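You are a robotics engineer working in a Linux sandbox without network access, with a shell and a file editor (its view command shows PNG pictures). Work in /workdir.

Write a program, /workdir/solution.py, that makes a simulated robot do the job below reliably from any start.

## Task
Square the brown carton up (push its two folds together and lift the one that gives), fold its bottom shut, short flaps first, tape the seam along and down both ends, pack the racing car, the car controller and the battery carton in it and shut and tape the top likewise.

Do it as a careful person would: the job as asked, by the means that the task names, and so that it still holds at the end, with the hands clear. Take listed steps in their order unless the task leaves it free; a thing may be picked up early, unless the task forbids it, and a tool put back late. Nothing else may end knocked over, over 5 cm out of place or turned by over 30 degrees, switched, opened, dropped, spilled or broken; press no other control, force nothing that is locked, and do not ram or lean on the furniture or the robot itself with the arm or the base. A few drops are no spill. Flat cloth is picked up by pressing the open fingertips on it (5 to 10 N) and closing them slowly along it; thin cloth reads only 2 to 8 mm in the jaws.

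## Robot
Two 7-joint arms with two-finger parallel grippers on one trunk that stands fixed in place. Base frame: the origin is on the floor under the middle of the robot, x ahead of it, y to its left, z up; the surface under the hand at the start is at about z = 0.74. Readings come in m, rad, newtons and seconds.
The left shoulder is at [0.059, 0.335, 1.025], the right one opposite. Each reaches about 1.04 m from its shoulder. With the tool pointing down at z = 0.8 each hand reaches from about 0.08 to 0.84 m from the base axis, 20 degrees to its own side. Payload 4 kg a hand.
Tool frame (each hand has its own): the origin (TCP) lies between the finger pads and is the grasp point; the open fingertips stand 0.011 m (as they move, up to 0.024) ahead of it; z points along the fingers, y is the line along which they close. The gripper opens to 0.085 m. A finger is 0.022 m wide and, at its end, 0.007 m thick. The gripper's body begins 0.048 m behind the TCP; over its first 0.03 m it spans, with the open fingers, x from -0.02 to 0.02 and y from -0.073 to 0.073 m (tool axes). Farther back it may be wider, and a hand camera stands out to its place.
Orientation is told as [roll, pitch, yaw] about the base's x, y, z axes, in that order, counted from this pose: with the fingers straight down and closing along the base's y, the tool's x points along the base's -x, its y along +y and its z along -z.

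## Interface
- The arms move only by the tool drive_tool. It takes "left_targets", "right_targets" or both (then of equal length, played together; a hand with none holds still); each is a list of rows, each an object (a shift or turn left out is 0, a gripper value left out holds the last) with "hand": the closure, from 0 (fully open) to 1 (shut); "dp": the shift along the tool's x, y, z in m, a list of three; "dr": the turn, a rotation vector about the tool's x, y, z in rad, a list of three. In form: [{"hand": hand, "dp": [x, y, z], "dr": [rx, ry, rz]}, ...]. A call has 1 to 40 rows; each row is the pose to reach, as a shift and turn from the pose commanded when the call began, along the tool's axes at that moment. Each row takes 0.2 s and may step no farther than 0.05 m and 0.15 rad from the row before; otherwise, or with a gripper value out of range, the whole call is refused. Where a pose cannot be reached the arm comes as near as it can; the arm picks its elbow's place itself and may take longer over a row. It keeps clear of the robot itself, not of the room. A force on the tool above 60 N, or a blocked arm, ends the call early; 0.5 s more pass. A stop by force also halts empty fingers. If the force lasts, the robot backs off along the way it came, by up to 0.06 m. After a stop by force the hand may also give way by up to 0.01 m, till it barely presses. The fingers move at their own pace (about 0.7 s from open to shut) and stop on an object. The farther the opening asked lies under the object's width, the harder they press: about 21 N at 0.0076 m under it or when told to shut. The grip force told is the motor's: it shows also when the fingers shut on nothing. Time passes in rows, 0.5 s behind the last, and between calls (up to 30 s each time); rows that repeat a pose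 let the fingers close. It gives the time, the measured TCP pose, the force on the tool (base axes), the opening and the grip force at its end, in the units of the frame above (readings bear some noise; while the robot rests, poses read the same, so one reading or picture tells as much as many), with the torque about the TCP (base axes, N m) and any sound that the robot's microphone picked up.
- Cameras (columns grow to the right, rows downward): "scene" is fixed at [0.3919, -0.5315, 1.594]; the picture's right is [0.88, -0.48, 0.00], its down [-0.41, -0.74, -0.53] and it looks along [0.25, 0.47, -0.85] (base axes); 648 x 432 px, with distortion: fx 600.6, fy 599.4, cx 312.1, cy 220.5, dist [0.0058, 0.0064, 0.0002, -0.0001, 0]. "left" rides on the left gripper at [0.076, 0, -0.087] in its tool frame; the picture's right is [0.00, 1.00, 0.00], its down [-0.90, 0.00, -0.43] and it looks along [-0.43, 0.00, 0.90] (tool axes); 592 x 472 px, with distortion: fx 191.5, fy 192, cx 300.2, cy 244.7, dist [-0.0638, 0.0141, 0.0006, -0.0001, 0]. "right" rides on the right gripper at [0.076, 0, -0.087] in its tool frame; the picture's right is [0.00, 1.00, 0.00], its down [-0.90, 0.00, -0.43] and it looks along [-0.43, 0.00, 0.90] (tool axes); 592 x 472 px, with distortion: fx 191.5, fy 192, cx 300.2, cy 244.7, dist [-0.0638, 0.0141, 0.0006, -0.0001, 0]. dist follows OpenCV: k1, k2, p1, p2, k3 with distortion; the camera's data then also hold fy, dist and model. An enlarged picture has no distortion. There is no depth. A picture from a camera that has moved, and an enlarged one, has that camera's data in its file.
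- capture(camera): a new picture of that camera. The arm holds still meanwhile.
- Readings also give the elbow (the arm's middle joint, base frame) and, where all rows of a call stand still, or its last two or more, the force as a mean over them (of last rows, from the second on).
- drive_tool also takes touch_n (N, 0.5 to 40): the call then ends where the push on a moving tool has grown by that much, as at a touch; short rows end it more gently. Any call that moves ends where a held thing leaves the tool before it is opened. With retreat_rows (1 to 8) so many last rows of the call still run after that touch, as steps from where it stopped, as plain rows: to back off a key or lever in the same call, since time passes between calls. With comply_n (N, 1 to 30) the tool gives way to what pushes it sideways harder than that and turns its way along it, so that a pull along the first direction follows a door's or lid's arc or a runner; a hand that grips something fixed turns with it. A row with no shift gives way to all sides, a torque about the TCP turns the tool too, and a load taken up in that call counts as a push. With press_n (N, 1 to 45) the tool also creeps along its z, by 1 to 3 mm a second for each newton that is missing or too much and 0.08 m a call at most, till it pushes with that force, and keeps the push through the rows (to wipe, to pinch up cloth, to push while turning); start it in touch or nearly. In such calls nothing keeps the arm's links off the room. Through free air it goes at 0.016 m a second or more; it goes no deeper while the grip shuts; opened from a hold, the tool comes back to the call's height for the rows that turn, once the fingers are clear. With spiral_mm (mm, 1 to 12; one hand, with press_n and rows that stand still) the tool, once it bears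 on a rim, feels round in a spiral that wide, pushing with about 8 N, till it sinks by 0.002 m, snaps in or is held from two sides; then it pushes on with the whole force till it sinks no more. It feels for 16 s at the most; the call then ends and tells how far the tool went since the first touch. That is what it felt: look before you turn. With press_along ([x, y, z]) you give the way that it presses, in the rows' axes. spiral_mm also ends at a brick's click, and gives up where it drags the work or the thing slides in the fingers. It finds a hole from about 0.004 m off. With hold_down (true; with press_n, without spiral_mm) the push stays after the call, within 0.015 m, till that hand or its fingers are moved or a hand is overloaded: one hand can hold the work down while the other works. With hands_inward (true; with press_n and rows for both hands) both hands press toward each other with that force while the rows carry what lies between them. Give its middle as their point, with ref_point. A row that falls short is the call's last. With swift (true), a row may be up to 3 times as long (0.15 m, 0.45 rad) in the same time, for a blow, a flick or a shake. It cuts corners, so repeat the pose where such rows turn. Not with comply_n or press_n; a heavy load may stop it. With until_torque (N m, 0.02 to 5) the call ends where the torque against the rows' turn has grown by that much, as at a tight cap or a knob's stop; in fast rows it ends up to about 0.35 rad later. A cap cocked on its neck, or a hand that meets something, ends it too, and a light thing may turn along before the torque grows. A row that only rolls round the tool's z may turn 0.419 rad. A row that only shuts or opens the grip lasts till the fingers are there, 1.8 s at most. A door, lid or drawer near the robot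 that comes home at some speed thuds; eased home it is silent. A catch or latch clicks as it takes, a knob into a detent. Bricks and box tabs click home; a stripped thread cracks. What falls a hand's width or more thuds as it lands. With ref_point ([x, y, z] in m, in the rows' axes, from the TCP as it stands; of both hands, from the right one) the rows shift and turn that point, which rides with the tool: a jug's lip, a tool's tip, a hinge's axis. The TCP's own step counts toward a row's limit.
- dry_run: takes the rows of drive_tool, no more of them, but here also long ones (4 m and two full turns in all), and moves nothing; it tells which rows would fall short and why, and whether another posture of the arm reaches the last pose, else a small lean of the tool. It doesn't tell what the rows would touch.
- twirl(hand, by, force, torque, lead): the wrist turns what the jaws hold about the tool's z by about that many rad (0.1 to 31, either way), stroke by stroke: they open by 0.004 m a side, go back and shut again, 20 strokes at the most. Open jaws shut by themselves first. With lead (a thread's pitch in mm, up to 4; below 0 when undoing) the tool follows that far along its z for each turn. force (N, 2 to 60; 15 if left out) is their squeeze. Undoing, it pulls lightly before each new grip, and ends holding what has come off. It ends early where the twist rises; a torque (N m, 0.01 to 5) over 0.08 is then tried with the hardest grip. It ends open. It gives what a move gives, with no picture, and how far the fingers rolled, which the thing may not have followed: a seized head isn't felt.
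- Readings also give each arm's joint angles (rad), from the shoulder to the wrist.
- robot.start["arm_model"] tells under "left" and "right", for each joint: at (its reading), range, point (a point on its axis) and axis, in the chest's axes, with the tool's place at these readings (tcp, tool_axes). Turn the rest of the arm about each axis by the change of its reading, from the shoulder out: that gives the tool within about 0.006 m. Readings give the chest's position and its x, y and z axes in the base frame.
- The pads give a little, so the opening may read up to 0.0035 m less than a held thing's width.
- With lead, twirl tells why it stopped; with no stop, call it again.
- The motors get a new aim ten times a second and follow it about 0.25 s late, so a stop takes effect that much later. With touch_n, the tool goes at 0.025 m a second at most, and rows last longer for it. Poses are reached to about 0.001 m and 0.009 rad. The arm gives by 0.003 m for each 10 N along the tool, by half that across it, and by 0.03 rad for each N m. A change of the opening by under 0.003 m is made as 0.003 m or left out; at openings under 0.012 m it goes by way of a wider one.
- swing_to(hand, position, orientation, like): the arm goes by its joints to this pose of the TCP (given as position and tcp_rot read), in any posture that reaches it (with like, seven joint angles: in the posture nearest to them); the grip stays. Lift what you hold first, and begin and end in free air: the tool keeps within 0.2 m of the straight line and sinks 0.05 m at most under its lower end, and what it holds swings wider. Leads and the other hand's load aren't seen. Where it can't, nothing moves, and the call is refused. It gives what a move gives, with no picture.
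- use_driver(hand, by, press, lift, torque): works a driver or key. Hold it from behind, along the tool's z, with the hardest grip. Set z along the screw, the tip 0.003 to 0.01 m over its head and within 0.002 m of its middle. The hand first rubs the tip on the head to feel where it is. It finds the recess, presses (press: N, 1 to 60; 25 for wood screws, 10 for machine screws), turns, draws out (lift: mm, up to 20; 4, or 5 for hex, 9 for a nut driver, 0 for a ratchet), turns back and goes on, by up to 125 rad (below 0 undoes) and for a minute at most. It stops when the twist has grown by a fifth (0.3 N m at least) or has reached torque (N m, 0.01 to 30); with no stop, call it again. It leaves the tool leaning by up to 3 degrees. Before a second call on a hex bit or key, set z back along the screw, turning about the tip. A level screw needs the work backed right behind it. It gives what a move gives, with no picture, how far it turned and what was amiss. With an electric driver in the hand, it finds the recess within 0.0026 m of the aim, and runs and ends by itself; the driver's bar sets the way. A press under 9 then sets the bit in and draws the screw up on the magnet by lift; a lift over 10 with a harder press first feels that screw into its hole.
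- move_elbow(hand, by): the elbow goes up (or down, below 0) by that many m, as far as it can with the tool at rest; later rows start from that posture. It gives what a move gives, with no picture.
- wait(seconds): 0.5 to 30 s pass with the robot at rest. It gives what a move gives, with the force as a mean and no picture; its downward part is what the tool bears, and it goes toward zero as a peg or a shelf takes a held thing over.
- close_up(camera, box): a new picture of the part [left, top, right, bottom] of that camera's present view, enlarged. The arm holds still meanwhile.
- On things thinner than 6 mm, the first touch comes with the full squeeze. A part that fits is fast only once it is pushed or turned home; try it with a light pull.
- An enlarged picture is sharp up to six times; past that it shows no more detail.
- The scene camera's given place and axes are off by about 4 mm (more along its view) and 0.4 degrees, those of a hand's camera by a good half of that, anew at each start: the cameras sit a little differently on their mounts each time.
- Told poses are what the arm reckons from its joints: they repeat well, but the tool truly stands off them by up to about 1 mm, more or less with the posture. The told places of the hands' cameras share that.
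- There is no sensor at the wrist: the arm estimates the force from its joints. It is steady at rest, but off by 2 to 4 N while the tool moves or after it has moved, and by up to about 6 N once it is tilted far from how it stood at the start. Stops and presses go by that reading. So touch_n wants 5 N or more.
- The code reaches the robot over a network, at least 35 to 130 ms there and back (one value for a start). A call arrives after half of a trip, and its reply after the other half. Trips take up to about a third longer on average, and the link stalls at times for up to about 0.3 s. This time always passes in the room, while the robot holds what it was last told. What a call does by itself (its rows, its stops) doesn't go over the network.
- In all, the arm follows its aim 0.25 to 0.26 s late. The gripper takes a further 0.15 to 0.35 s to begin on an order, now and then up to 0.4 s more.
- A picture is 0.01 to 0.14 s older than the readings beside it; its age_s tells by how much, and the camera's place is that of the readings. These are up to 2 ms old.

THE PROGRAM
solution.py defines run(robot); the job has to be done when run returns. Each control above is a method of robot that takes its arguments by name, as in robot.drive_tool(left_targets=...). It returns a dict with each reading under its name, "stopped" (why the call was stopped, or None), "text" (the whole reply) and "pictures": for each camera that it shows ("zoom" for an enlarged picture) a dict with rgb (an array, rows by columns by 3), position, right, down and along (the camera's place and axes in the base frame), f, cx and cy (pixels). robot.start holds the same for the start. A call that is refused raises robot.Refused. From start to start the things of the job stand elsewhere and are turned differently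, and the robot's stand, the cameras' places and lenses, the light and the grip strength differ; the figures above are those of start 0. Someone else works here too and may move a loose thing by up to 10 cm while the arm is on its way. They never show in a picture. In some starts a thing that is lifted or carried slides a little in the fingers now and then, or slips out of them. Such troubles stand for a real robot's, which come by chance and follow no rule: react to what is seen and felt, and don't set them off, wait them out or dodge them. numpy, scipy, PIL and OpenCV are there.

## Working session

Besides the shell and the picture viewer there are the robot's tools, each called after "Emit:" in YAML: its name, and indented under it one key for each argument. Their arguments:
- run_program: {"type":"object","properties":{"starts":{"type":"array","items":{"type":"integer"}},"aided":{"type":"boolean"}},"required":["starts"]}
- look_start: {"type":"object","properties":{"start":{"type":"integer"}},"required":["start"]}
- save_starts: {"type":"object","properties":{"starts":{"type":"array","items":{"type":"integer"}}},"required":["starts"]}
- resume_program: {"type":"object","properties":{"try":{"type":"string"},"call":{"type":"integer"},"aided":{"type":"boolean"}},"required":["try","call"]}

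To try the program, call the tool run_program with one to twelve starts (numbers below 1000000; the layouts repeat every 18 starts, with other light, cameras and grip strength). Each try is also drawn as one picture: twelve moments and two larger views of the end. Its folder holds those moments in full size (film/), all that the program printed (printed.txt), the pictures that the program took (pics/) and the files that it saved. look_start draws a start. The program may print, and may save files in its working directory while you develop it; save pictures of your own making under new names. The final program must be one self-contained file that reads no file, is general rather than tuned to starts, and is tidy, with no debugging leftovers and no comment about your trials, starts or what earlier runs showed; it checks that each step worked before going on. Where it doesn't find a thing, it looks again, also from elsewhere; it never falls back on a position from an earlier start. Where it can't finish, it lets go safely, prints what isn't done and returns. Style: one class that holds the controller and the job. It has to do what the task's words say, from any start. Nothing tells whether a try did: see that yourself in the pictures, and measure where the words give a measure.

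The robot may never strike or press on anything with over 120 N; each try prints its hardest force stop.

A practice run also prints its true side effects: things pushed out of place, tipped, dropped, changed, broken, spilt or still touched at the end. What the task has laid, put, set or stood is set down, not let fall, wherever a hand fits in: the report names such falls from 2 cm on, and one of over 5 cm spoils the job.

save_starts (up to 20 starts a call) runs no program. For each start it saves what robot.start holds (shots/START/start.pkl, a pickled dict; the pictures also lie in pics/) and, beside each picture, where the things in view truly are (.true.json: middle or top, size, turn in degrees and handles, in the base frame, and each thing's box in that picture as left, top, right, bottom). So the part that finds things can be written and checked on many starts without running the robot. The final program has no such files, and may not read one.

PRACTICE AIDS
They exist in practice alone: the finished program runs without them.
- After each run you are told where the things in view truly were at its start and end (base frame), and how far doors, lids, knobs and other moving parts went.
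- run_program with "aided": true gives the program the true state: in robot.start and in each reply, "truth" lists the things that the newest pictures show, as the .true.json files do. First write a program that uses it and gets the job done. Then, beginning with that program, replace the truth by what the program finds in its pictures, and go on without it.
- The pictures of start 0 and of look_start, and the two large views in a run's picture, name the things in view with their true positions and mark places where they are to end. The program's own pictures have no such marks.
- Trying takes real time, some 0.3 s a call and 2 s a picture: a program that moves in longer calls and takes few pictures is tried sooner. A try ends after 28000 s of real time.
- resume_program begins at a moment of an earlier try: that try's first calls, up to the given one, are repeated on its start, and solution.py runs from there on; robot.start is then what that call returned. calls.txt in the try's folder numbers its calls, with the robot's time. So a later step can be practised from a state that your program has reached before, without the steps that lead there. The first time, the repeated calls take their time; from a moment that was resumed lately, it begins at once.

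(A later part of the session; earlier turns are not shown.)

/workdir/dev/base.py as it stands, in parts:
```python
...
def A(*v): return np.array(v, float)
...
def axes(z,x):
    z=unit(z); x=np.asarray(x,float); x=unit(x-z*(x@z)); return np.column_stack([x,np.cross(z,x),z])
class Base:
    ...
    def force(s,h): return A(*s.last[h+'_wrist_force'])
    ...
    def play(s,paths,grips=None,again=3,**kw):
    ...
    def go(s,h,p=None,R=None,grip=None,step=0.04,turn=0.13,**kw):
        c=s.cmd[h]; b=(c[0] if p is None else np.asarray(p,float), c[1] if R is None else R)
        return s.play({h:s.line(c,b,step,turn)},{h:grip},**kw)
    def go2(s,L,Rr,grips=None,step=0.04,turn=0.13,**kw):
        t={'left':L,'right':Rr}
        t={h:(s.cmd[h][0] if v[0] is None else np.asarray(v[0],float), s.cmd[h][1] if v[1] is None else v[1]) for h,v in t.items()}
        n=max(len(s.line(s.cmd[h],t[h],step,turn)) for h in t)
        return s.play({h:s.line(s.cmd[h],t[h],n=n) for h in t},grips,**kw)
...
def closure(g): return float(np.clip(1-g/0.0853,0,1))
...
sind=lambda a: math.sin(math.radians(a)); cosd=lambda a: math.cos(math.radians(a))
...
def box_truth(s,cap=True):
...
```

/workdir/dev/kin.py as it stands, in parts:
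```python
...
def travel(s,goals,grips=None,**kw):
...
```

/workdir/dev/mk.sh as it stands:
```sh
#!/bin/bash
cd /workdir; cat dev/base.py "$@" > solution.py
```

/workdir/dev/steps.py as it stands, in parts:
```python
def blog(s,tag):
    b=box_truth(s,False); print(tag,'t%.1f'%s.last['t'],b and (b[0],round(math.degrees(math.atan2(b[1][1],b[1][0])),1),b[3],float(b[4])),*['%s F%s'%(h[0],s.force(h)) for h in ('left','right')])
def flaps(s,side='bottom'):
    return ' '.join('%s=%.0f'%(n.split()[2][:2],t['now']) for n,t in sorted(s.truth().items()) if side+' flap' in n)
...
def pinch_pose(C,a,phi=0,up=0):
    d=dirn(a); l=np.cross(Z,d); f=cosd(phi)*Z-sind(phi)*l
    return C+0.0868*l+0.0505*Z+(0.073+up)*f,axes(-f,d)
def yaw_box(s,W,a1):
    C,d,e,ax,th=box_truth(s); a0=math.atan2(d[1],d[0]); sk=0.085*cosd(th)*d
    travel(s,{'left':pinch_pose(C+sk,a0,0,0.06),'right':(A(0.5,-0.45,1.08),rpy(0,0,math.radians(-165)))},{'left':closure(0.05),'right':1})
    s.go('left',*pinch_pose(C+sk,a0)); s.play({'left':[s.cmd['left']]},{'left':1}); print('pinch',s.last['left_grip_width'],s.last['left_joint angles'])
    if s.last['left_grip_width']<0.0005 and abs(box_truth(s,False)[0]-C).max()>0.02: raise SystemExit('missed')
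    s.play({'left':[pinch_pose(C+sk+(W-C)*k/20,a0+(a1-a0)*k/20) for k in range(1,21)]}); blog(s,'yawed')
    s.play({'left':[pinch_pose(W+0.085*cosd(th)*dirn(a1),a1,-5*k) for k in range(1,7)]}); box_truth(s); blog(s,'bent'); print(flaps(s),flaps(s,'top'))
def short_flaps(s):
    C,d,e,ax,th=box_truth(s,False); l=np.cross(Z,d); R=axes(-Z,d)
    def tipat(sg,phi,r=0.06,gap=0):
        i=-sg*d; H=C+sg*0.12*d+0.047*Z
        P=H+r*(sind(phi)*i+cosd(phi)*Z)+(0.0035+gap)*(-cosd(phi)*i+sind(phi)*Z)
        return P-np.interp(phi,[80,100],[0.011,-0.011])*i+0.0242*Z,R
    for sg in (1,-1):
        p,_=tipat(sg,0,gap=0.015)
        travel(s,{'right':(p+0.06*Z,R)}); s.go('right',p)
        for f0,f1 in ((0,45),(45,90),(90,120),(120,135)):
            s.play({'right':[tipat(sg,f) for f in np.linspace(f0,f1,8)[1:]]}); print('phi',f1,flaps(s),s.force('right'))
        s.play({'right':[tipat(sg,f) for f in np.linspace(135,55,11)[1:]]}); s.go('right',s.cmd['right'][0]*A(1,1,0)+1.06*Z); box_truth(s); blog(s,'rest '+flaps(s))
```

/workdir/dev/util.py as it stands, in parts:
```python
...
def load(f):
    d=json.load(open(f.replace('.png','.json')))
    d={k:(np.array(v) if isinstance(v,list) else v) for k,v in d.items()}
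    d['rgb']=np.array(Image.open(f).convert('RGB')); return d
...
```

Emit:
resume_program:
  try: "018_start13"
  call: 41
  aided: true

```text
start 13: the program ran to its end; ended at 133 s after 37 calls; force stops 1, the hardest at 61 N; side effects: parcel front bottom is still touched; picture: runs/026_start13/film.png
truly, at the start (base frame, m): brown carton middle [0.652, -0.14, 0.742], turned -82.0 degrees; racing car middle [0.596, 0.073, 0.758], turned 126.0 degrees; brown carton inside top [0.608, -0.146, 0.828], turned -82.0 degrees; car controller middle [0.718, 0.102, 0.756], turned 115.0 degrees; battery carton middle [0.861, 0.111, 0.766], turned 143.0 degrees; brown carton back bottom flap middle [0.584, -0.321, 0.752], turned to 0.0 degrees (shut 90.0, open 0.0); brown carton front bottom flap middle [0.559, -0.153, 0.742], turned to 0.0 degrees (shut 90.0, open 0.0); brown carton left bottom flap middle [0.558, -0.118, 0.749], turned to 0.0 degrees (shut 90.0, open 0.0); brown carton right bottom flap middle [0.593, -0.356, 0.745], turned to -0.0 degrees (shut 90.0, open 0.0); brown carton back wall middle [0.677, -0.308, 0.752], turned to 178.0 degrees (shut 90.0, open 0.0); brown carton left wall middle [0.647, -0.105, 0.749], turned to 2.0 degrees (shut 90.0, open 0.0); brown carton right wall middle [0.682, -0.343, 0.745], turned to 2.0 degrees (shut 90.0, open 0.0); spoiler middle [0.665, 0.255, 0.771], turned -90.0 degrees; lamp bar middle [0.62, 0.328, 0.76], turned -90.0 degrees; brown carton back top flap middle [0.77, -0.294, 0.752], turned to 0.0 degrees (shut 90.0, open 0.0); brown carton left top flap middle [0.736, -0.092, 0.749], turned to 0.0 degrees (shut 90.0, open 0.0)
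truly, at the end (base frame, m): brown carton middle [0.474, -0.091, 0.872], turned -164.0 degrees; racing car middle [0.597, 0.111, 0.758], turned 139.0 degrees; brown carton inside top [0.495, -0.163, 0.934], turned -164.0 degrees; car controller middle [0.718, 0.102, 0.756], turned 115.0 degrees; battery carton middle [0.861, 0.111, 0.766], turned 143.0 degrees; brown carton front bottom flap middle [0.465, -0.061, 0.96], turned to -15.9 degrees (shut 90.0, open 0.0); brown carton right bottom flap middle [0.369, -0.19, 0.978], turned to 7.0 degrees (shut 90.0, open 0.0); brown carton back bottom flap middle [0.493, -0.241, 1.0], turned to -1.4 degrees (shut 90.0, open 0.0); brown carton left bottom flap middle [0.597, -0.123, 0.978], turned to 1.5 degrees (shut 90.0, open 0.0); brown carton right wall middle [0.369, -0.209, 0.89], turned to 81.9 degrees (shut 90.0, open 0.0); brown carton back wall middle [0.498, -0.259, 0.908], turned to 98.1 degrees (shut 90.0, open 0.0); brown carton left wall middle [0.603, -0.141, 0.89], turned to 81.9 degrees (shut 90.0, open 0.0); brown carton front top flap middle [0.481, -0.115, 0.782], turned to 8.5 degrees (shut 90.0, open 0.0); brown carton right top flap middle [0.375, -0.226, 0.802], turned to 1.2 degrees (shut 90.0, open 0.0); brown carton left top flap middle [0.611, -0.159, 0.802], turned to -3.4 degrees (shut 90.0, open 0.0); brown carton back top flap middle [0.504, -0.279, 0.816], turned to -1.3 degrees (shut 90.0, open 0.0)
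truly, parts that move: brown carton back bottom flap turns from 90 (shut) to 0 (open) degrees: 0 at the start, -3.2 to 0 on the way, -1.4 at the end; brown carton front bottom flap turns from 90 (shut) to 0 (open) degrees: 0 at the start, -24.3 to 0.1 on the way, -15.9 at the end; brown carton left bottom flap turns from 90 (shut) to 0 (open) degrees: 0 at the start, 0 to 11.8 on the way, 1.5 at the end; brown carton right bottom flap turns from 90 (shut) to 0 (open) degrees: -0 at the start, -0 to 7 on the way, 7 at the end; brown carton back wall turns from 90 (shut) to 0 (open) degrees: 178 at the start, 89.7 to 178 on the way, 98.1 at the end; brown carton left wall turns from 90 (shut) to 0 (open) degrees: 2 at the start, 2 to 90.3 on the way, 81.9 at the end; brown carton right wall turns from 90 (shut) to 0 (open) degrees: 2 at the start, 2 to 90.3 on the way, 81.9 at the end; brown carton back top flap turns from 90 (shut) to 0 (open) degrees: 0 at the start, -1.4 to 0.3 on the way, -1.3 at the end
turn t83.6 (array([ 0.4951, -0.1694,  0.916 ]), 81.6, array([0., 0., 1.]), 90.3) l F[ 2.9 17.5 -2.4] r F[ -2.5 -13.8  -0.3]
NOTE t86.8 ['stopped in row 5 (left hand): the held thing left the tool; the commanded pose is now the measured one']
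[-0.112, 1.07, -0.311, 1.574, -1.175, 1.115, -0.609] [-0.651, 1.014, 0.019, 1.651, -0.972, 1.525, -0.4]
stood t89.9 (array([ 0.4903, -0.1697,  0.876 ]), 82.8, array([0., 0., 1.]), 89.5) l F[-0.1 -0.6 -2.6] r F[ 0.3  3.  -0.6]
pinch 0.0035 [0.983, 0.744, 0.063, 0.908, -0.038, 1.494, -2.382]
yawed t101.5 (array([ 0.4873, -0.1704,  0.876 ]), 14.7, array([0., 0., 1.]), 88.1) l F[ 1.3 -1.3  1. ] r F[-0.9 -0.9  0.5]
bent t103.3 (array([ 0.4867, -0.1841,  0.9166]), 15.3, array([-0.1095,  0.4083,  0.9062]), 85.0) l F[ 0.9 -2.6 -0.3] r F[-1.8  0.   0.2]
ba=0 fr=-4 le=0 ri=-0 ba=0 fr=-1 le=1 ri=-0
phi 45 ba=0 fr=-4 le=0 ri=-0 [-0.7  1.5 -0.6]
phi 90 ba=0 fr=-16 le=6 ri=-0 [-1.4 -2.6 14. ]
phi 120 ba=0 fr=-24 le=12 ri=-0 [-7.9 -5.6 38. ]
NOTE t114.8 ['stopped in row 7 (right hand): the force on the tool passed its limit at 61 N (the readings are from after the stop); the commande']
phi 135 ba=0 fr=-22 le=6 ri=-0 [-0.5 -4.   8.1]
rest ba=0 fr=-14 le=2 ri=-0 t118.2 (array([ 0.4589, -0.1757,  0.8907]), 15.7, array([-0.0601,  0.2303,  0.9713]), 63.6) l F[ 0.6  0.5 -0.4] r F[-1.4  0.4  1.3]
phi 45 ba=-1 fr=-15 le=2 ri=7 [ 1.   0.5 -3.3]
phi 90 ba=-1 fr=-17 le=2 ri=7 [-0.3 -0.7  0.1]
phi 120 ba=-3 fr=-20 le=2 ri=7 [-0.3  1.5  1.6]
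phi 135 ba=-3 fr=-20 le=2 ri=7 [1.9 1.8 0.2]
rest ba=-1 fr=-16 le=2 ri=7 t132.3 (array([ 0.4862, -0.1749,  0.89  ]), 16.2, array([-0.0599,  0.1996,  0.978 ]), 81.9) l F[ 0.7 -2.2 -2.3] r F[-0.8  0.9  0.5]
```

```bash
cd /workdir; grep -n "" runs/026_start13/calls.txt | sed -n 50,58p
cat >> dev/steps.py <<'E'
def fold_pair(s,hinge_s,hinge_z,i_left,C,Rs,r=0.06):
    def tipat(h,phi,gap=0):
        i=i_left*(1 if h=='left' else -1); H=C-hinge_s*i+hinge_z*Z; R=Rs[h]
        P=H+r*(sind(phi)*i+cosd(phi)*Z)+(0.0035+gap)*(-cosd(phi)*i+sind(phi)*Z)
        nrm=cosd(phi)*i-sind(phi)*Z
        off=0.011*np.clip(nrm@R[:,0]*6,-1,1)*R[:,0]+0.007*np.clip(nrm@R[:,1]*6,-1,1)*R[:,1]
        return P-off-0.0242*R[:,2],R
    return tipat
def short_pair(s,tops=(120,135)):
    C,d,e,ax,th=box_truth(s); d=d*np.sign(d[1]); t=8
    Rs={'left':axes(-cosd(t)*Z-sind(t)*d,d),'right':axes(-cosd(t)*Z+sind(t)*d,-d)}
    tip=fold_pair(s,0.12,0.047,-d,C,Rs); HS=('left','right')
    travel(s,{h:(tip(h,0,0.02)[0]+0.06*Z,Rs[h]) for h in HS},{'left':1,'right':1}); s.go2(tip('left',0,0.02),tip('right',0,0.02))
    def sweep(f0,f1):
        s.play({h:[tip(h,f) for f in np.linspace(f0,f1,int(abs(f1-f0)/6)+2)[1:]] for h in HS}); blog(s,'phi%d '%f1+flaps(s))
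    sweep(0,45); sweep(45,90); sweep(90,30); a=30
    for top in tops:
        sweep(a,top); sweep(top,50); a=50
    s.go2(*[(s.cmd[h][0]*A(1,1,0)+1.07*Z,None) for h in HS]); box_truth(s); blog(s,'rest '+flaps(s))
E
cat > dev/e8.py <<'E'
def run(robot):
    s=Base(robot); W=A(0.49,-0.17,0.876)
    short_pair(s)
    robot.capture(camera='right')
E
dev/mk.sh dev/kin.py dev/steps.py dev/e8.py
```

```text
50:50 86.8 s drive_tool
51:51 88.0 s drive_tool
52:52 89.9 s drive_tool
53:53 90.0 s capture
54:54 94.4 s drive_tool
55:55 95.4 s drive_tool
56:56 96.9 s drive_tool
57:57 101.5 s drive_tool
58:58 103.3 s drive_tool
```

Emit:
resume_program:
  try: "026_start13"
  call: 52
  aided: true

```text
start 13: the program ran to its end; ended at 116 s after 13 calls; force stops 0; side effects: none; picture: runs/027_start13/film.png
truly, at the start (base frame, m): brown carton middle [0.652, -0.14, 0.742], turned -82.0 degrees; racing car middle [0.596, 0.073, 0.758], turned 126.0 degrees; brown carton inside top [0.608, -0.146, 0.828], turned -82.0 degrees; car controller middle [0.718, 0.102, 0.756], turned 115.0 degrees; battery carton middle [0.861, 0.111, 0.766], turned 143.0 degrees; brown carton back bottom flap middle [0.584, -0.321, 0.752], turned to 0.0 degrees (shut 90.0, open 0.0); brown carton front bottom flap middle [0.559, -0.153, 0.742], turned to 0.0 degrees (shut 90.0, open 0.0); brown carton left bottom flap middle [0.558, -0.118, 0.749], turned to 0.0 degrees (shut 90.0, open 0.0); brown carton right bottom flap middle [0.593, -0.356, 0.745], turned to -0.0 degrees (shut 90.0, open 0.0); brown carton back wall middle [0.677, -0.308, 0.752], turned to 178.0 degrees (shut 90.0, open 0.0); brown carton left wall middle [0.647, -0.105, 0.749], turned to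 2.0 degrees (shut 90.0, open 0.0); brown carton right wall middle [0.682, -0.343, 0.745], turned to 2.0 degrees (shut 90.0, open 0.0); spoiler middle [0.665, 0.255, 0.771], turned -90.0 degrees; lamp bar middle [0.62, 0.328, 0.76], turned -90.0 degrees; brown carton back top flap middle [0.77, -0.294, 0.752], turned to 0.0 degrees (shut 90.0, open 0.0); brown carton left top flap middle [0.736, -0.092, 0.749], turned to 0.0 degrees (shut 90.0, open 0.0)
truly, at the end (base frame, m): brown carton middle [0.407, -0.156, 0.876], turned -98.0 degrees; racing car middle [0.597, 0.111, 0.758], turned 139.0 degrees; brown carton inside top [0.493, -0.169, 0.921], turned -98.0 degrees; car controller middle [0.718, 0.102, 0.756], turned 115.0 degrees; battery carton middle [0.861, 0.111, 0.766], turned 143.0 degrees; brown carton left bottom flap middle [0.504, -0.089, 0.94], turned to 67.3 degrees (shut 90.0, open 0.0); brown carton right bottom flap middle [0.482, -0.251, 0.94], turned to 67.5 degrees (shut 90.0, open 0.0); brown carton front bottom flap middle [0.407, -0.156, 0.97], turned to 0.1 degrees (shut 90.0, open 0.0); brown carton back bottom flap middle [0.578, -0.184, 0.97], turned to 0.0 degrees (shut 90.0, open 0.0); brown carton left wall middle [0.51, -0.049, 0.876], turned to 89.0 degrees (shut 90.0, open 0.0); brown carton right wall middle [0.476, -0.291, 0.876], turned to 89.0 degrees (shut 90.0, open 0.0); brown carton back wall middle [0.578, -0.184, 0.876], turned to 91.0 degrees (shut 90.0, open 0.0); brown carton left top flap middle [0.51, -0.05, 0.787], turned to 1.1 degrees (shut 90.0, open 0.0); brown carton right top flap middle [0.475, -0.291, 0.787], turned to -0.0 degrees (shut 90.0, open 0.0); brown carton front top flap middle [0.408, -0.156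, 0.783], turned to 1.0 degrees (shut 90.0, open 0.0); brown carton back top flap middle [0.578, -0.184, 0.783], turned to 0.6 degrees (shut 90.0, open 0.0)
truly, parts that move: brown carton back bottom flap turns from 90 (shut) to 0 (open) degrees: 0 at the start, 0 to 0 on the way, 0 at the end; brown carton front bottom flap turns from 90 (shut) to 0 (open) degrees: 0 at the start, 0 to 0.1 on the way, 0.1 at the end; brown carton left bottom flap turns from 90 (shut) to 0 (open) degrees: 0 at the start, 0 to 130.2 on the way, 67.3 at the end; brown carton right bottom flap turns from 90 (shut) to 0 (open) degrees: -0 at the start, -0 to 130.6 on the way, 67.5 at the end; brown carton back wall turns from 90 (shut) to 0 (open) degrees: 178 at the start, 89.6 to 178 on the way, 91 at the end; brown carton left wall turns from 90 (shut) to 0 (open) degrees: 2 at the start, 2 to 90.4 on the way, 89 at the end; brown carton right wall turns from 90 (shut) to 0 (open) degrees: 2 at the start, 2 to 90.4 on the way, 89 at the end; brown carton back top flap turns from 90 (shut) to 0 (open) degrees: 0 at the start, 0 to 0.6 on the way, 0.6 at the end
phi45 ba=0 fr=0 le=42 ri=42 t95.7 (array([ 0.4923, -0.1692,  0.876 ]), 81.4, array([0., 0., 1.]), 89.8) l F[1.7 5.  2.4] r F[-0.5 -3.   3.3]
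phi90 ba=0 fr=0 le=86 ri=86 t97.8 (array([ 0.4924, -0.1693,  0.876 ]), 81.5, array([0., 0., 1.]), 89.7) l F[1.7 2.2 2.6] r F[ 0.3 -3.   3.4]
phi30 ba=0 fr=0 le=42 ri=43 t100.6 (array([ 0.492 , -0.1694,  0.876 ]), 81.8, array([0., 0., 1.]), 89.5) l F[ 0.4 -2.3 -2. ] r F[ 1.2  0.5 -0.6]
phi120 ba=0 fr=0 le=115 ri=116 t104.4 (array([ 0.4916, -0.1696,  0.876 ]), 81.9, array([0., 0., 1.]), 89.4) l F[ 0.7 -2.8  3.4] r F[0.7 4.5 3.6]
phi50 ba=0 fr=0 le=59 ri=59 t107.4 (array([ 0.492 , -0.1696,  0.876 ]), 82.0, array([0., 0., 1.]), 89.3) l F[ 0.9 -1.1 -0.2] r F[0.  0.8 0. ]
phi135 ba=0 fr=0 le=130 ri=131 t111.0 (array([ 0.4924, -0.1699,  0.876 ]), 81.6, array([0., 0., 1.]), 89.1) l F[ 0.  -4.9  2. ] r F[1.7 4.1 1.9]
phi50 ba=0 fr=0 le=67 ri=68 t114.5 (array([ 0.4928, -0.17  ,  0.876 ]), 81.7, array([0., 0., 1.]), 89.0) l F[ 1.2 -0.6 -0.4] r F[-0.4  0.1  1.1]
rest ba=0 fr=0 le=67 ri=68 t115.7 (array([ 0.4928, -0.17  ,  0.876 ]), 81.7, array([0., 0., 1.]), 89.0) l F[ 0.8  0.9 -0.7] r F[-0.3 -0.5  0.8]
```

```bash
cd /workdir; tail -1 runs/027_start13/calls.txt; python3 - <<'E'
s=open('dev/steps.py').read()
a=s.index("    s.play({'left':[pinch_pose(W+0.085"); b=s.index("def short_flaps")
s=s[:a]+"    s.play({'left':[s.cmd['left']]},{'left':closure(0.04)}); s.go('left',s.cmd['left'][0]+0.06*Z)\n"+s[b:]
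s+='''def long_pair(s):
    C,d,e,ax,th=box_truth(s); d=d*np.sign(d[0]); l=np.cross(Z,d); t=20; HS=('left','right')
    Rs={'left':axes(-cosd(t)*Z-sind(t)*l,l),'right':axes(-cosd(t)*Z+sind(t)*l,-l)}
    tip=fold_pair(s,0.085,0.0505,-l,C,Rs,0.045)
    s.go('left',s.cmd['left'][0]+0.06*l)
    travel(s,{h:(tip(h,0,0.02)[0]+0.09*Z,Rs[h]) for h in HS},{'left':1,'right':1}); s.go2(tip('left',0,0.02),tip('right',0,0.02))
    def sweep(f0,f1):
        s.play({h:[tip(h,f) for f in np.linspace(f0,f1,int(abs(f1-f0)/5)+2)[1:]] for h in HS}); blog(s,'phi%d '%f1+flaps(s))
    a=-5
    for b in (10,20,30,45,60,75,90,95,30):
        sweep(a,b); a=b
        if np.linalg.norm(s.force('left'))>30: break
    box_truth(s); blog(s,'rest '+flaps(s))
'''
open('dev/steps.py','w').write(s)
E
cat > dev/e8.py <<'E'
def run(robot):
    s=Base(robot); W=A(0.49,-0.17,0.876)
    yaw_box(s,W,math.radians(15)); long_pair(s)
    robot.capture(camera='right')
E
dev/mk.sh dev/kin.py dev/steps.py dev/e8.py
```

```text
65 115.9 s capture
```

Emit:
resume_program:
  try: "027_start13"
  call: 65
  aided: true

```text
start 13: the program ran to its end; ended at 139 s after 16 calls; force stops 0; side effects: parcel back bottom is still touched; parcel front bottom is still touched; picture: runs/028_start13/film.png
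truly, at the start (base frame, m): brown carton middle [0.652, -0.14, 0.742], turned -82.0 degrees; racing car middle [0.596, 0.073, 0.758], turned 126.0 degrees; brown carton inside top [0.608, -0.146, 0.828], turned -82.0 degrees; car controller middle [0.718, 0.102, 0.756], turned 115.0 degrees; battery carton middle [0.861, 0.111, 0.766], turned 143.0 degrees; brown carton back bottom flap middle [0.584, -0.321, 0.752], turned to 0.0 degrees (shut 90.0, open 0.0); brown carton front bottom flap middle [0.559, -0.153, 0.742], turned to 0.0 degrees (shut 90.0, open 0.0); brown carton left bottom flap middle [0.558, -0.118, 0.749], turned to 0.0 degrees (shut 90.0, open 0.0); brown carton right bottom flap middle [0.593, -0.356, 0.745], turned to -0.0 degrees (shut 90.0, open 0.0); brown carton back wall middle [0.677, -0.308, 0.752], turned to 178.0 degrees (shut 90.0, open 0.0); brown carton left wall middle [0.647, -0.105, 0.749], turned to 2.0 degrees (shut 90.0, open 0.0); brown carton right wall middle [0.682, -0.343, 0.745], turned to 2.0 degrees (shut 90.0, open 0.0); spoiler middle [0.665, 0.255, 0.771], turned -90.0 degrees; lamp bar middle [0.62, 0.328, 0.76], turned -90.0 degrees; brown carton back top flap middle [0.77, -0.294, 0.752], turned to 0.0 degrees (shut 90.0, open 0.0); brown carton left top flap middle [0.736, -0.092, 0.749], turned to 0.0 degrees (shut 90.0, open 0.0)
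truly, at the end (base frame, m): brown carton middle [0.47, -0.088, 0.876], turned -168.0 degrees; car controller middle [0.718, 0.102, 0.756], turned 115.0 degrees; battery carton middle [0.861, 0.111, 0.766], turned 143.0 degrees; brown carton back bottom flap middle [0.506, -0.253, 0.97], turned to 6.2 degrees (shut 90.0, open 0.0); brown carton front bottom flap middle [0.471, -0.092, 0.97], turned to 6.2 degrees (shut 90.0, open 0.0); brown carton back wall middle [0.507, -0.258, 0.876], turned to 90.1 degrees (shut 90.0, open 0.0); brown carton right bottom flap middle [0.408, -0.19, 0.94], turned to 67.5 degrees (shut 90.0, open 0.0); brown carton left bottom flap middle [0.568, -0.155, 0.94], turned to 67.3 degrees (shut 90.0, open 0.0); brown carton left wall middle [0.607, -0.147, 0.876], turned to 89.9 degrees (shut 90.0, open 0.0); brown carton right wall middle [0.369, -0.199, 0.876], turned to 89.9 degrees (shut 90.0, open 0.0); brown carton back top flap middle [0.506, -0.256, 0.783], turned to 1.8 degrees (shut 90.0, open 0.0); brown carton front top flap middle [0.469, -0.087, 0.783], turned to -1.0 degrees (shut 90.0, open 0.0); brown carton left top flap middle [0.606, -0.147, 0.786], turned to 1.1 degrees (shut 90.0, open 0.0); brown carton right top flap middle [0.369, -0.199, 0.787], turned to -0.0 degrees (shut 90.0, open 0.0); red tape gun middle [0.591, -0.563, 0.769], turned 28.0 degrees; spoiler middle [0.665, 0.255, 0.771], turned -90.0 degrees
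truly, parts that move: brown carton back bottom flap turns from 90 (shut) to 0 (open) degrees: 0 at the start, 0 to 6.2 on the way, 6.2 at the end; brown carton front bottom flap turns from 90 (shut) to 0 (open) degrees: 0 at the start, 0 to 6.2 on the way, 6.2 at the end; brown carton left bottom flap turns from 90 (shut) to 0 (open) degrees: 0 at the start, 0 to 130.2 on the way, 67.3 at the end; brown carton right bottom flap turns from 90 (shut) to 0 (open) degrees: -0 at the start, -0 to 130.6 on the way, 67.5 at the end; brown carton back wall turns from 90 (shut) to 0 (open) degrees: 178 at the start, 89.9 to 178 on the way, 90.1 at the end; brown carton left wall turns from 90 (shut) to 0 (open) degrees: 2 at the start, 2 to 90.1 on the way, 89.9 at the end; brown carton right wall turns from 90 (shut) to 0 (open) degrees: 2 at the start, 2 to 90.1 on the way, 89.9 at the end; brown carton back top flap turns from 90 (shut) to 0 (open) degrees: 0 at the start, 0 to 1.8 on the way, 1.8 at the end
pinch 0.0035 [0.988, 0.744, 0.096, 0.908, -0.065, 1.497, -2.339]
yawed t127.0 (array([ 0.4864, -0.1696,  0.876 ]), 15.1, array([0., 0., 1.]), 87.7) l F[-0.1 -1.  -1.2] r F[-0.5 -1.1  0.6]
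phi10 ba=6 fr=6 le=67 ri=68 t136.3 (array([ 0.4864, -0.1705,  0.876 ]), 12.8, array([0., 0., 1.]), 89.9) l F[-1.3  4.4  1.3] r F[ 2.4 -6.3  0.9]
phi20 ba=6 fr=6 le=67 ri=68 t137.5 (array([ 0.4879, -0.1709,  0.876 ]), 12.4, array([0., 0., 1.]), 89.9) l F[-6.2 15.6  6.1] r F[  2.9 -17.    1.5]
phi30 ba=6 fr=6 le=67 ri=68 t138.7 (array([ 0.4884, -0.1733,  0.876 ]), 12.3, array([0., 0., 1.]), 89.9) l F[-11.9  27.8  12.1] r F[  6.1 -28.1   5.2]
rest ba=6 fr=6 le=67 ri=68 t138.7 (array([ 0.4884, -0.1733,  0.876 ]), 12.3, array([0., 0., 1.]), 89.9) l F[-11.9  27.8  12.1] r F[  6.1 -28.1   5.2]
```

```bash
cd /workdir; grep -n "" runs/028_start13/calls.txt | sed -n 66,76p
cat >> dev/steps.py <<'E'
def flap_tip(H,i,R,phi,r,gap=0):
    P=H+r*(sind(phi)*i+cosd(phi)*Z)+(0.0035+gap)*(-cosd(phi)*i+sind(phi)*Z); nrm=cosd(phi)*i-sind(phi)*Z
    off=0.011*np.clip(nrm@R[:,0]*6,-1,1)*R[:,0]+0.007*np.clip(nrm@R[:,1]*6,-1,1)*R[:,1]
    return P-off-0.0242*R[:,2],R
def long_flaps(s):
    C,d,e,ax,th=box_truth(s); d=d*np.sign(d[0]); l=np.cross(Z,d); top=C+0.0505*Z
    RA=axes(-cosd(10)*Z-sind(10)*l,-l); A_=lambda h:(top+0.025*l+(h+0.002)*Z-0.011*RA[:,2],RA)
    RB=axes(-Z-0.45*(-l)-0.3*d,-l); HB=top-0.085*l+0.085*d
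    rr=lambda f:np.interp(f,[0,45,90],[0.078,0.055,0.05])
    travel(s,{'left':A_(0.11),'right':(flap_tip(HB,l,RB,0,0.078,0.04)[0]+0.04*Z,RB)},{'left':0,'right':1})
    s.go('left',*A_(0.04)); s.go('left',*A_(-0.006),step=0.01); box_truth(s); blog(s,'held '+flaps(s))
    s.go('right',*flap_tip(HB,l,RB,0,0.078,0.012)); a=-3
    for b in (10,25,45,70,92):
        s.play({'right':[flap_tip(HB,l,RB,f,rr(f)) for f in np.linspace(a,b,int((b-a)/5)+2)[1:]]}); blog(s,'phi%d '%b+flaps(s)); a=b
    s.go('left',*A_(0.13)); blog(s,'A up '+flaps(s))
    s.go('right',s.cmd['right'][0]-0.002*Z)
    RC=axes(-Z-0.45*l+0.3*d,l); HC=top+0.085*l-0.05*d
    s.go('left',s.cmd['left'][0]+0.1*l)
    travel(s,{'left':(flap_tip(HC,-l,RC,0,0.078,0.03)[0]+0.05*Z,RC)},{'left':1}); s.go('left',*flap_tip(HC,-l,RC,0,0.078,0.012)); a=-3
    for b in (25,50,70,92):
        s.play({'left':[flap_tip(HC,-l,RC,f,rr(f)) for f in np.linspace(a,b,int((b-a)/5)+2)[1:]]}); blog(s,'phi%d '%b+flaps(s)); a=b
    s.play({'left':[flap_tip(HC,-l,RC,f,0.05) for f in np.linspace(90,25,12)],'right':[flap_tip(HB,l,RB,f,0.05) for f in np.linspace(90,25,12)]}); blog(s,'rest '+flaps(s))
    s.go2((s.cmd['left'][0]+0.08*Z,None),(s.cmd['right'][0]+0.08*Z-0.2*l,None)); box_truth(s); blog(s,'rest '+flaps(s))
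E
cat > dev/e8.py <<'E'
def run(robot):
    s=Base(robot); W=A(0.49,-0.17,0.876)
    long_flaps(s)
E
dev/mk.sh dev/kin.py dev/steps.py dev/e8.py
```

```text
66:66 116.0 s capture
67:67 119.6 s drive_tool
68:68 120.6 s drive_tool
69:69 122.3 s drive_tool
70:70 127.0 s drive_tool
71:71 128.8 s drive_tool
72:72 129.7 s drive_tool
73:73 129.8 s capture
74:74 130.8 s drive_tool
75:75 133.8 s drive_tool
76:76 135.0 s drive_tool
```

Emit:
resume_program:
  try: "028_start13"
  call: 72
  aided: true

```text
start 13: the program crashed; ended at 134 s after 2 calls; force stops 0; side effects: none; picture: runs/029_start13/film.png
truly, at the start (base frame, m): brown carton middle [0.652, -0.14, 0.742], turned -82.0 degrees; racing car middle [0.596, 0.073, 0.758], turned 126.0 degrees; brown carton inside top [0.608, -0.146, 0.828], turned -82.0 degrees; car controller middle [0.718, 0.102, 0.756], turned 115.0 degrees; battery carton middle [0.861, 0.111, 0.766], turned 143.0 degrees; brown carton back bottom flap middle [0.584, -0.321, 0.752], turned to 0.0 degrees (shut 90.0, open 0.0); brown carton front bottom flap middle [0.559, -0.153, 0.742], turned to 0.0 degrees (shut 90.0, open 0.0); brown carton left bottom flap middle [0.558, -0.118, 0.749], turned to 0.0 degrees (shut 90.0, open 0.0); brown carton right bottom flap middle [0.593, -0.356, 0.745], turned to -0.0 degrees (shut 90.0, open 0.0); brown carton back wall middle [0.677, -0.308, 0.752], turned to 178.0 degrees (shut 90.0, open 0.0); brown carton left wall middle [0.647, -0.105, 0.749], turned to 2.0 degrees (shut 90.0, open 0.0); brown carton right wall middle [0.682, -0.343, 0.745], turned to 2.0 degrees (shut 90.0, open 0.0); spoiler middle [0.665, 0.255, 0.771], turned -90.0 degrees; lamp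 bar middle [0.62, 0.328, 0.76], turned -90.0 degrees; brown carton back top flap middle [0.77, -0.294, 0.752], turned to 0.0 degrees (shut 90.0, open 0.0); brown carton left top flap middle [0.736, -0.092, 0.749], turned to 0.0 degrees (shut 90.0, open 0.0)
truly, at the end (base frame, m): brown carton middle [0.467, -0.085, 0.876], turned -165.0 degrees; racing car middle [0.597, 0.111, 0.758], turned 139.0 degrees; brown carton inside top [0.489, -0.169, 0.921], turned -165.0 degrees; car controller middle [0.718, 0.102, 0.756], turned 115.0 degrees; battery carton middle [0.861, 0.111, 0.766], turned 143.0 degrees; brown carton front bottom flap middle [0.467, -0.085, 0.97], turned to 0.1 degrees (shut 90.0, open 0.0); brown carton left bottom flap middle [0.565, -0.147, 0.94], turned to 67.1 degrees (shut 90.0, open 0.0); brown carton right bottom flap middle [0.407, -0.193, 0.94], turned to 67.4 degrees (shut 90.0, open 0.0); brown carton back bottom flap middle [0.505, -0.255, 0.97], turned to 0.0 degrees (shut 90.0, open 0.0); brown carton back wall middle [0.505, -0.255, 0.876], turned to 92.4 degrees (shut 90.0, open 0.0); brown carton left wall middle [0.604, -0.138, 0.876], turned to 87.6 degrees (shut 90.0, open 0.0); brown carton right wall middle [0.368, -0.202, 0.876], turned to 87.6 degrees (shut 90.0, open 0.0); brown carton front top flap middle [0.467, -0.085, 0.783], turned to 0.2 degrees (shut 90.0, open 0.0); brown carton left top flap middle [0.603, -0.138, 0.787], turned to 1.1 degrees (shut 90.0, open 0.0); brown carton back top flap middle [0.505, -0.254, 0.783], turned to 0.6 degrees (shut 90.0, open 0.0); brown carton right top flap middle [0.368, -0.202, 0.787], turned to -0.0 degrees (shut 90.0, open 0.0)
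truly, parts that move: brown carton back bottom flap turns from 90 (shut) to 0 (open) degrees: 0 at the start, 0 to 0 on the way, 0 at the end; brown carton front bottom flap turns from 90 (shut) to 0 (open) degrees: 0 at the start, 0 to 0.1 on the way, 0.1 at the end; brown carton left bottom flap turns from 90 (shut) to 0 (open) degrees: 0 at the start, 0 to 67.3 on the way, 67.1 at the end; brown carton right bottom flap turns from 90 (shut) to 0 (open) degrees: -0 at the start, -0 to 67.5 on the way, 67.4 at the end; brown carton back wall turns from 90 (shut) to 0 (open) degrees: 178 at the start, 91 to 178 on the way, 92.4 at the end; brown carton left wall turns from 90 (shut) to 0 (open) degrees: 2 at the start, 2 to 89 on the way, 87.6 at the end; brown carton right wall turns from 90 (shut) to 0 (open) degrees: 2 at the start, 2 to 89 on the way, 87.6 at the end; brown carton back top flap turns from 90 (shut) to 0 (open) degrees: 0 at the start, 0 to 0.6 on the way, 0.6 at the end
travel right short by 0.028251686062609513
NOTE t133.7 ['right hand out of reach, approached as far as the arm can: row 12 (row 12: joint 6 at its end (1 is at the shoulder); short by 0.0']
[0.62, 0.744, -0.475, 0.829, 0.258, 1.475, 0.223] [-0.237, 0.93, -0.599, 0.501, 0.143, 2.056, -1.344]
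short
```

```bash
cd /workdir; sed -i 's/RB=axes(-Z-0.45\*(-l)-0.3\*d,-l); HB=top-0.085\*l+0.085\*d/RB=axes(-Z+0.45*l+0.3*d,-l); HB=top-0.085*l-0.085*d/; s/RC=axes(-Z-0.45\*l+0.3\*d,l); HC=top+0.085\*l-0.05\*d/RC=axes(-Z-0.45*l,l); HC=top+0.085*l+0.05*d/' dev/steps.py; dev/mk.sh dev/kin.py dev/steps.py dev/e8.py
```

```text
(no output)
```

Emit:
resume_program:
  try: "028_start13"
  call: 72
  aided: true

```text
start 13: the program ran to its end; ended at 165 s after 23 calls; force stops 0; side effects: none; picture: runs/030_start13/film.png
truly, at the start (base frame, m): brown carton middle [0.652, -0.14, 0.742], turned -82.0 degrees; racing car middle [0.596, 0.073, 0.758], turned 126.0 degrees; brown carton inside top [0.608, -0.146, 0.828], turned -82.0 degrees; car controller middle [0.718, 0.102, 0.756], turned 115.0 degrees; battery carton middle [0.861, 0.111, 0.766], turned 143.0 degrees; brown carton back bottom flap middle [0.584, -0.321, 0.752], turned to 0.0 degrees (shut 90.0, open 0.0); brown carton front bottom flap middle [0.559, -0.153, 0.742], turned to 0.0 degrees (shut 90.0, open 0.0); brown carton left bottom flap middle [0.558, -0.118, 0.749], turned to 0.0 degrees (shut 90.0, open 0.0); brown carton right bottom flap middle [0.593, -0.356, 0.745], turned to -0.0 degrees (shut 90.0, open 0.0); brown carton back wall middle [0.677, -0.308, 0.752], turned to 178.0 degrees (shut 90.0, open 0.0); brown carton left wall middle [0.647, -0.105, 0.749], turned to 2.0 degrees (shut 90.0, open 0.0); brown carton right wall middle [0.682, -0.343, 0.745], turned to 2.0 degrees (shut 90.0, open 0.0); spoiler middle [0.665, 0.255, 0.771], turned -90.0 degrees; lamp bar middle [0.62, 0.328, 0.76], turned -90.0 degrees; brown carton back top flap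 middle [0.77, -0.294, 0.752], turned to 0.0 degrees (shut 90.0, open 0.0); brown carton left top flap middle [0.736, -0.092, 0.749], turned to 0.0 degrees (shut 90.0, open 0.0)
truly, at the end (base frame, m): brown carton middle [0.483, -0.076, 0.876], turned -175.0 degrees; racing car middle [0.597, 0.111, 0.758], turned 139.0 degrees; brown carton inside top [0.49, -0.163, 0.921], turned -175.0 degrees; car controller middle [0.718, 0.102, 0.756], turned 115.0 degrees; battery carton middle [0.861, 0.111, 0.766], turned 143.0 degrees; brown carton front bottom flap middle [0.485, -0.106, 0.959], turned to 42.5 degrees (shut 90.0, open 0.0); brown carton left bottom flap middle [0.569, -0.156, 0.925], turned to 87.2 degrees (shut 90.0, open 0.0); brown carton back bottom flap middle [0.495, -0.218, 0.957], turned to 46.9 degrees (shut 90.0, open 0.0); brown carton right bottom flap middle [0.412, -0.17, 0.926], turned to 86.9 degrees (shut 90.0, open 0.0); brown carton left wall middle [0.612, -0.153, 0.876], turned to 90.1 degrees (shut 90.0, open 0.0); brown carton right wall middle [0.369, -0.174, 0.876], turned to 90.1 degrees (shut 90.0, open 0.0); brown carton back wall middle [0.498, -0.249, 0.876], turned to 89.9 degrees (shut 90.0, open 0.0); brown carton right top flap middle [0.369, -0.173, 0.787], turned to -0.0 degrees (shut 90.0, open 0.0); brown carton back top flap middle [0.498, -0.25, 0.783], turned to -0.5 degrees (shut 90.0, open 0.0); red tape gun middle [0.591, -0.563, 0.769], turned 28.0 degrees
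truly, parts that move: brown carton back bottom flap turns from 90 (shut) to 0 (open) degrees: 0 at the start, -0.2 to 82.4 on the way, 46.9 at the end; brown carton front bottom flap turns from 90 (shut) to 0 (open) degrees: 0 at the start, -0.3 to 85.8 on the way, 42.5 at the end; brown carton left bottom flap turns from 90 (shut) to 0 (open) degrees: 0 at the start, 0 to 90.7 on the way, 87.2 at the end; brown carton right bottom flap turns from 90 (shut) to 0 (open) degrees: -0 at the start, -0 to 90.7 on the way, 86.9 at the end; brown carton back wall turns from 90 (shut) to 0 (open) degrees: 178 at the start, 88.2 to 178 on the way, 89.9 at the end; brown carton left wall turns from 90 (shut) to 0 (open) degrees: 2 at the start, 2 to 91.8 on the way, 90.1 at the end; brown carton right wall turns from 90 (shut) to 0 (open) degrees: 2 at the start, 2 to 91.8 on the way, 90.1 at the end; brown carton back top flap turns from 90 (shut) to 0 (open) degrees: 0 at the start, -2.3 to 0.8 on the way, -0.5 at the end
held ba=-0 fr=-0 le=90 ri=90 t135.4 (array([ 0.4907, -0.1681,  0.876 ]), 14.7, array([0., 0., 1.]), 87.7) l F[-0.2 -1.2  8.2] r F[-0.4 -0.7 -1.5]
phi10 ba=7 fr=1 le=90 ri=90 t137.6 (array([ 0.4905, -0.1672,  0.8763]), 14.9, array([0., 0., 1.]), 87.8) l F[-1.1  0.1  8.3] r F[-0.2 -1.6  0.2]
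phi25 ba=13 fr=5 le=90 ri=90 t139.0 (array([ 0.4897, -0.1596,  0.876 ]), 14.5, array([0., 0., 1.]), 88.5) l F[-1.1  0.8  7.8] r F[ 0.3 -4.7  4. ]
phi45 ba=26 fr=8 le=90 ri=90 t140.6 (array([ 0.489 , -0.1563,  0.876 ]), 14.5, array([0., 0., 1.]), 88.8) l F[-1.   1.1  7. ] r F[ 1.5 -3.9  7.6]
phi70 ba=53 fr=11 le=91 ri=91 t142.3 (array([ 0.487 , -0.1515,  0.876 ]), 12.6, array([0., 0., 1.]), 89.0) l F[-0.6  2.3  6.5] r F[ 0.3 -6.7  2.9]
phi92 ba=72 fr=12 le=91 ri=91 t143.9 (array([ 0.4857, -0.1503,  0.876 ]), 11.0, array([0., 0., 1.]), 89.6) l F[0.7 0.8 5.9] r F[ 0.2 -0.8 13.2]
A up ba=73 fr=-0 le=89 ri=89 t145.3 (array([ 0.4858, -0.1506,  0.876 ]), 11.0, array([0., 0., 1.]), 89.6) l F[ 0.4 -0.5 -1.5] r F[ 1.8 -0.6 10.9]
phi25 ba=81 fr=33 le=89 ri=89 t155.6 (array([ 0.4863, -0.152 ,  0.876 ]), 11.2, array([0., 0., 1.]), 89.6) l F[-1.7  3.5  5. ] r F[ 1.1 -2.8  8.9]
phi50 ba=81 fr=56 le=89 ri=89 t157.3 (array([ 0.4859, -0.1521,  0.876 ]), 11.2, array([0., 0., 1.]), 89.6) l F[ 1.4 -0.3  6.6] r F[ 0.9 -1.5  9.3]
phi70 ba=82 fr=67 le=90 ri=89 t158.9 (array([ 0.4901, -0.1592,  0.876 ]), 6.7, array([0., 0., 1.]), 91.4) l F[-1.2  4.3  6.2] r F[ 2.5 -3.9  8.8]
phi92 ba=82 fr=86 le=90 ri=90 t160.6 (array([ 0.4917, -0.1622,  0.876 ]), 4.8, array([0., 0., 1.]), 91.8) l F[-0.3  2.4  7.2] r F[ 2.9 -2.9  8.3]
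rest ba=47 fr=42 le=87 ri=87 t163.6 (array([ 0.4902, -0.1629,  0.876 ]), 5.1, array([0., 0., 1.]), 90.1) l F[ 2.3 -1.7 -1.3] r F[0.2 1.5 2.1]
rest ba=47 fr=42 le=87 ri=87 t165.3 (array([ 0.4902, -0.1629,  0.876 ]), 5.1, array([0., 0., 1.]), 90.1) l F[ 2.1 -2.1 -1. ] r F[-0.3  1.7  0.4]
```

```bash
cd /workdir
tail -1 runs/030_start13/calls.txt; cat dev/e3.py dev/e4.py; python3 -c "
import json,glob
for t in json.load(open(glob.glob('shots/0/pics/*scene.true.json')[0]))['things']:
    if 'gun' in t['name']: print(t)"
```

```text
95 165.4 s capture
Z=A(0,0,1); X=A(1,0,0); Y=A(0,1,0)
GU=-0.038
def gun_pose(P,al,s_dir=-X):
    """TCP pose with roller centre at P, handle inclined al"""
    al=math.radians(al); u=-(math.cos(al)*s_dir+math.sin(al)*Z); v=-math.sin(al)*s_dir+math.cos(al)*Z; w=np.cross(u,v)
    return P+(GU-0.1415)*u+(-0.0175+0.050)*v, axes(-w,u)
def run(robot):
    s=Base(robot)
    c=A(0.591,-0.563,0.769); a=math.radians(28); u=A(math.cos(a),math.sin(a),0); v=A(-u[1],u[0],0)
    P=c+GU*u-0.0175*v; R=rpy(0,0,a-math.pi)
    s.go('right',P+0.1*Z,R,grip=0.3); s.go('right',P); s.go('right',grip=1); s.last=robot.wait(seconds=0.5); s.show('grip')
    s.go('right',P+0.03*Z,step=0.01); s.last=robot.wait(seconds=0.5); s.show('lift'); print(s.truth().get('red tape gun'))
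    s.go('right',P+0.15*Z,step=0.02)
    p,R=gun_pose(A(0.60,-0.25,0.80),70)
    s.go('right',p,R,step=0.02,turn=0.1); s.last=robot.wait(seconds=0.5); s.show('up'); print(s.last['right_joint angles'],s.last['right_elbow'])
    RL=axes([0.3,-0.6,-0.75],[0,0,1])
    s.go('left',A(0.52,-0.12,0.85),RL,grip=1)
    s.go('left',A(0.52,-0.12,0.785))
    s.go('left',A(0.52,-0.12,0.75),touch_n=8); s.go('left',s.cmd['left'][0]-0.003*Z); s.show('hold')
    s.last=robot.capture(camera='left') | {k:v for k,v in s.last.items() if k not in('truth',)}; print(s.truth().get('red tape gun'))
    robot.capture(camera='scene'); robot.capture(camera='right')
Z=A(0,0,1); X=A(1,0,0); Y=A(0,1,0)
def inhand(s):
    g=s.truth().get('red tape gun')
    if not g: return None
    p,R=s.pose('right'); c=R.T@(A(*g['centre'])-p); d=R.T@(A(*g['handles'][0])-A(*g['centre']))
    return c,d,math.degrees(math.atan2(-d[2],-d[0]))
def run(robot):
    s=Base(robot); s.note=lambda:print([l for l in s.last['text'].split('\n') if not l.startswith(('left_','right_','chest','t:','truth'))and 'joints allow' not in l] or '',end='')
    s.cmd['left']=(s.cmd['left'][0]-0.003*Z,s.cmd['left'][1])
    c,d,b=inhand(s); print(c,d,b); b=math.radians(b)
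    ut=A(math.cos(b),0,math.sin(b)); wt=A(math.sin(b),0,-math.cos(b)); vt=np.cross(wt,ut); G=np.column_stack([ut,vt,wt]); rol=c+G@A(0.1415,-0.05,0)
    def gp(P,al,sd=-X):
        al=math.radians(al); u=-(math.cos(al)*sd+math.sin(al)*Z); v=-math.sin(al)*sd+math.cos(al)*Z
        R=np.column_stack([u,v,np.cross(u,v)])@G.T
        return P-R@rol,R
    def rep(tag):
        s.last=robot.wait(seconds=0.5); p,R=s.pose('right'); print(tag,p+R@rol,'F',s.force('right'),'w',s.last['right_grip_width'],'%s %.1f'%(inhand(s)[0]*1000,inhand(s)[2]))
    s.go('left',s.cmd['left'][0]-0.004*Z)
    s.go('right',*gp(A(0.53,-0.25,0.79),128),step=0.02); rep('air')
    P=A(0.53,-0.25,0.759); s.go('right',*gp(P,128),step=0.005); rep('touch')
    robot.capture(camera='left')
    s.go('right',*gp(P-0.03*X,128),step=0.005); rep('roll')
    s.go('right',*gp(P-0.06*X,90),step=0.005); rep('roll')
    s.go('right',*gp(P-0.10*X,90),step=0.005); rep('roll')
    robot.capture(camera='left')
    s.go('right',*gp(P-0.10*X+0.02*Z,90),step=0.01)
    s.go('right',*gp(A(0.53,-0.25,0.78),85),step=0.02)
    P=A(0.53,-0.25,0.755); s.go('right',*gp(P,85),step=0.005); rep('hard')
    s.go('right',*gp(P-0.08*X,85),step=0.005); rep('roll')
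    robot.capture(camera='left')
    s.go('right',*gp(P+0.03*X,85),step=0.005); rep('rollback')
    robot.capture(camera='left')
{'name': 'red tape gun', 'centre': [0.679, -0.491, 0.769], 'size': [0.307, 0.125, 0.058], 'yaw': 10.0, 'tilt': 0, 'foot_top_z': [0.74, 0.798], 'handles': [[0.59, -0.524, 0.769]], 'box': [453, 372, 606, 448]}
```

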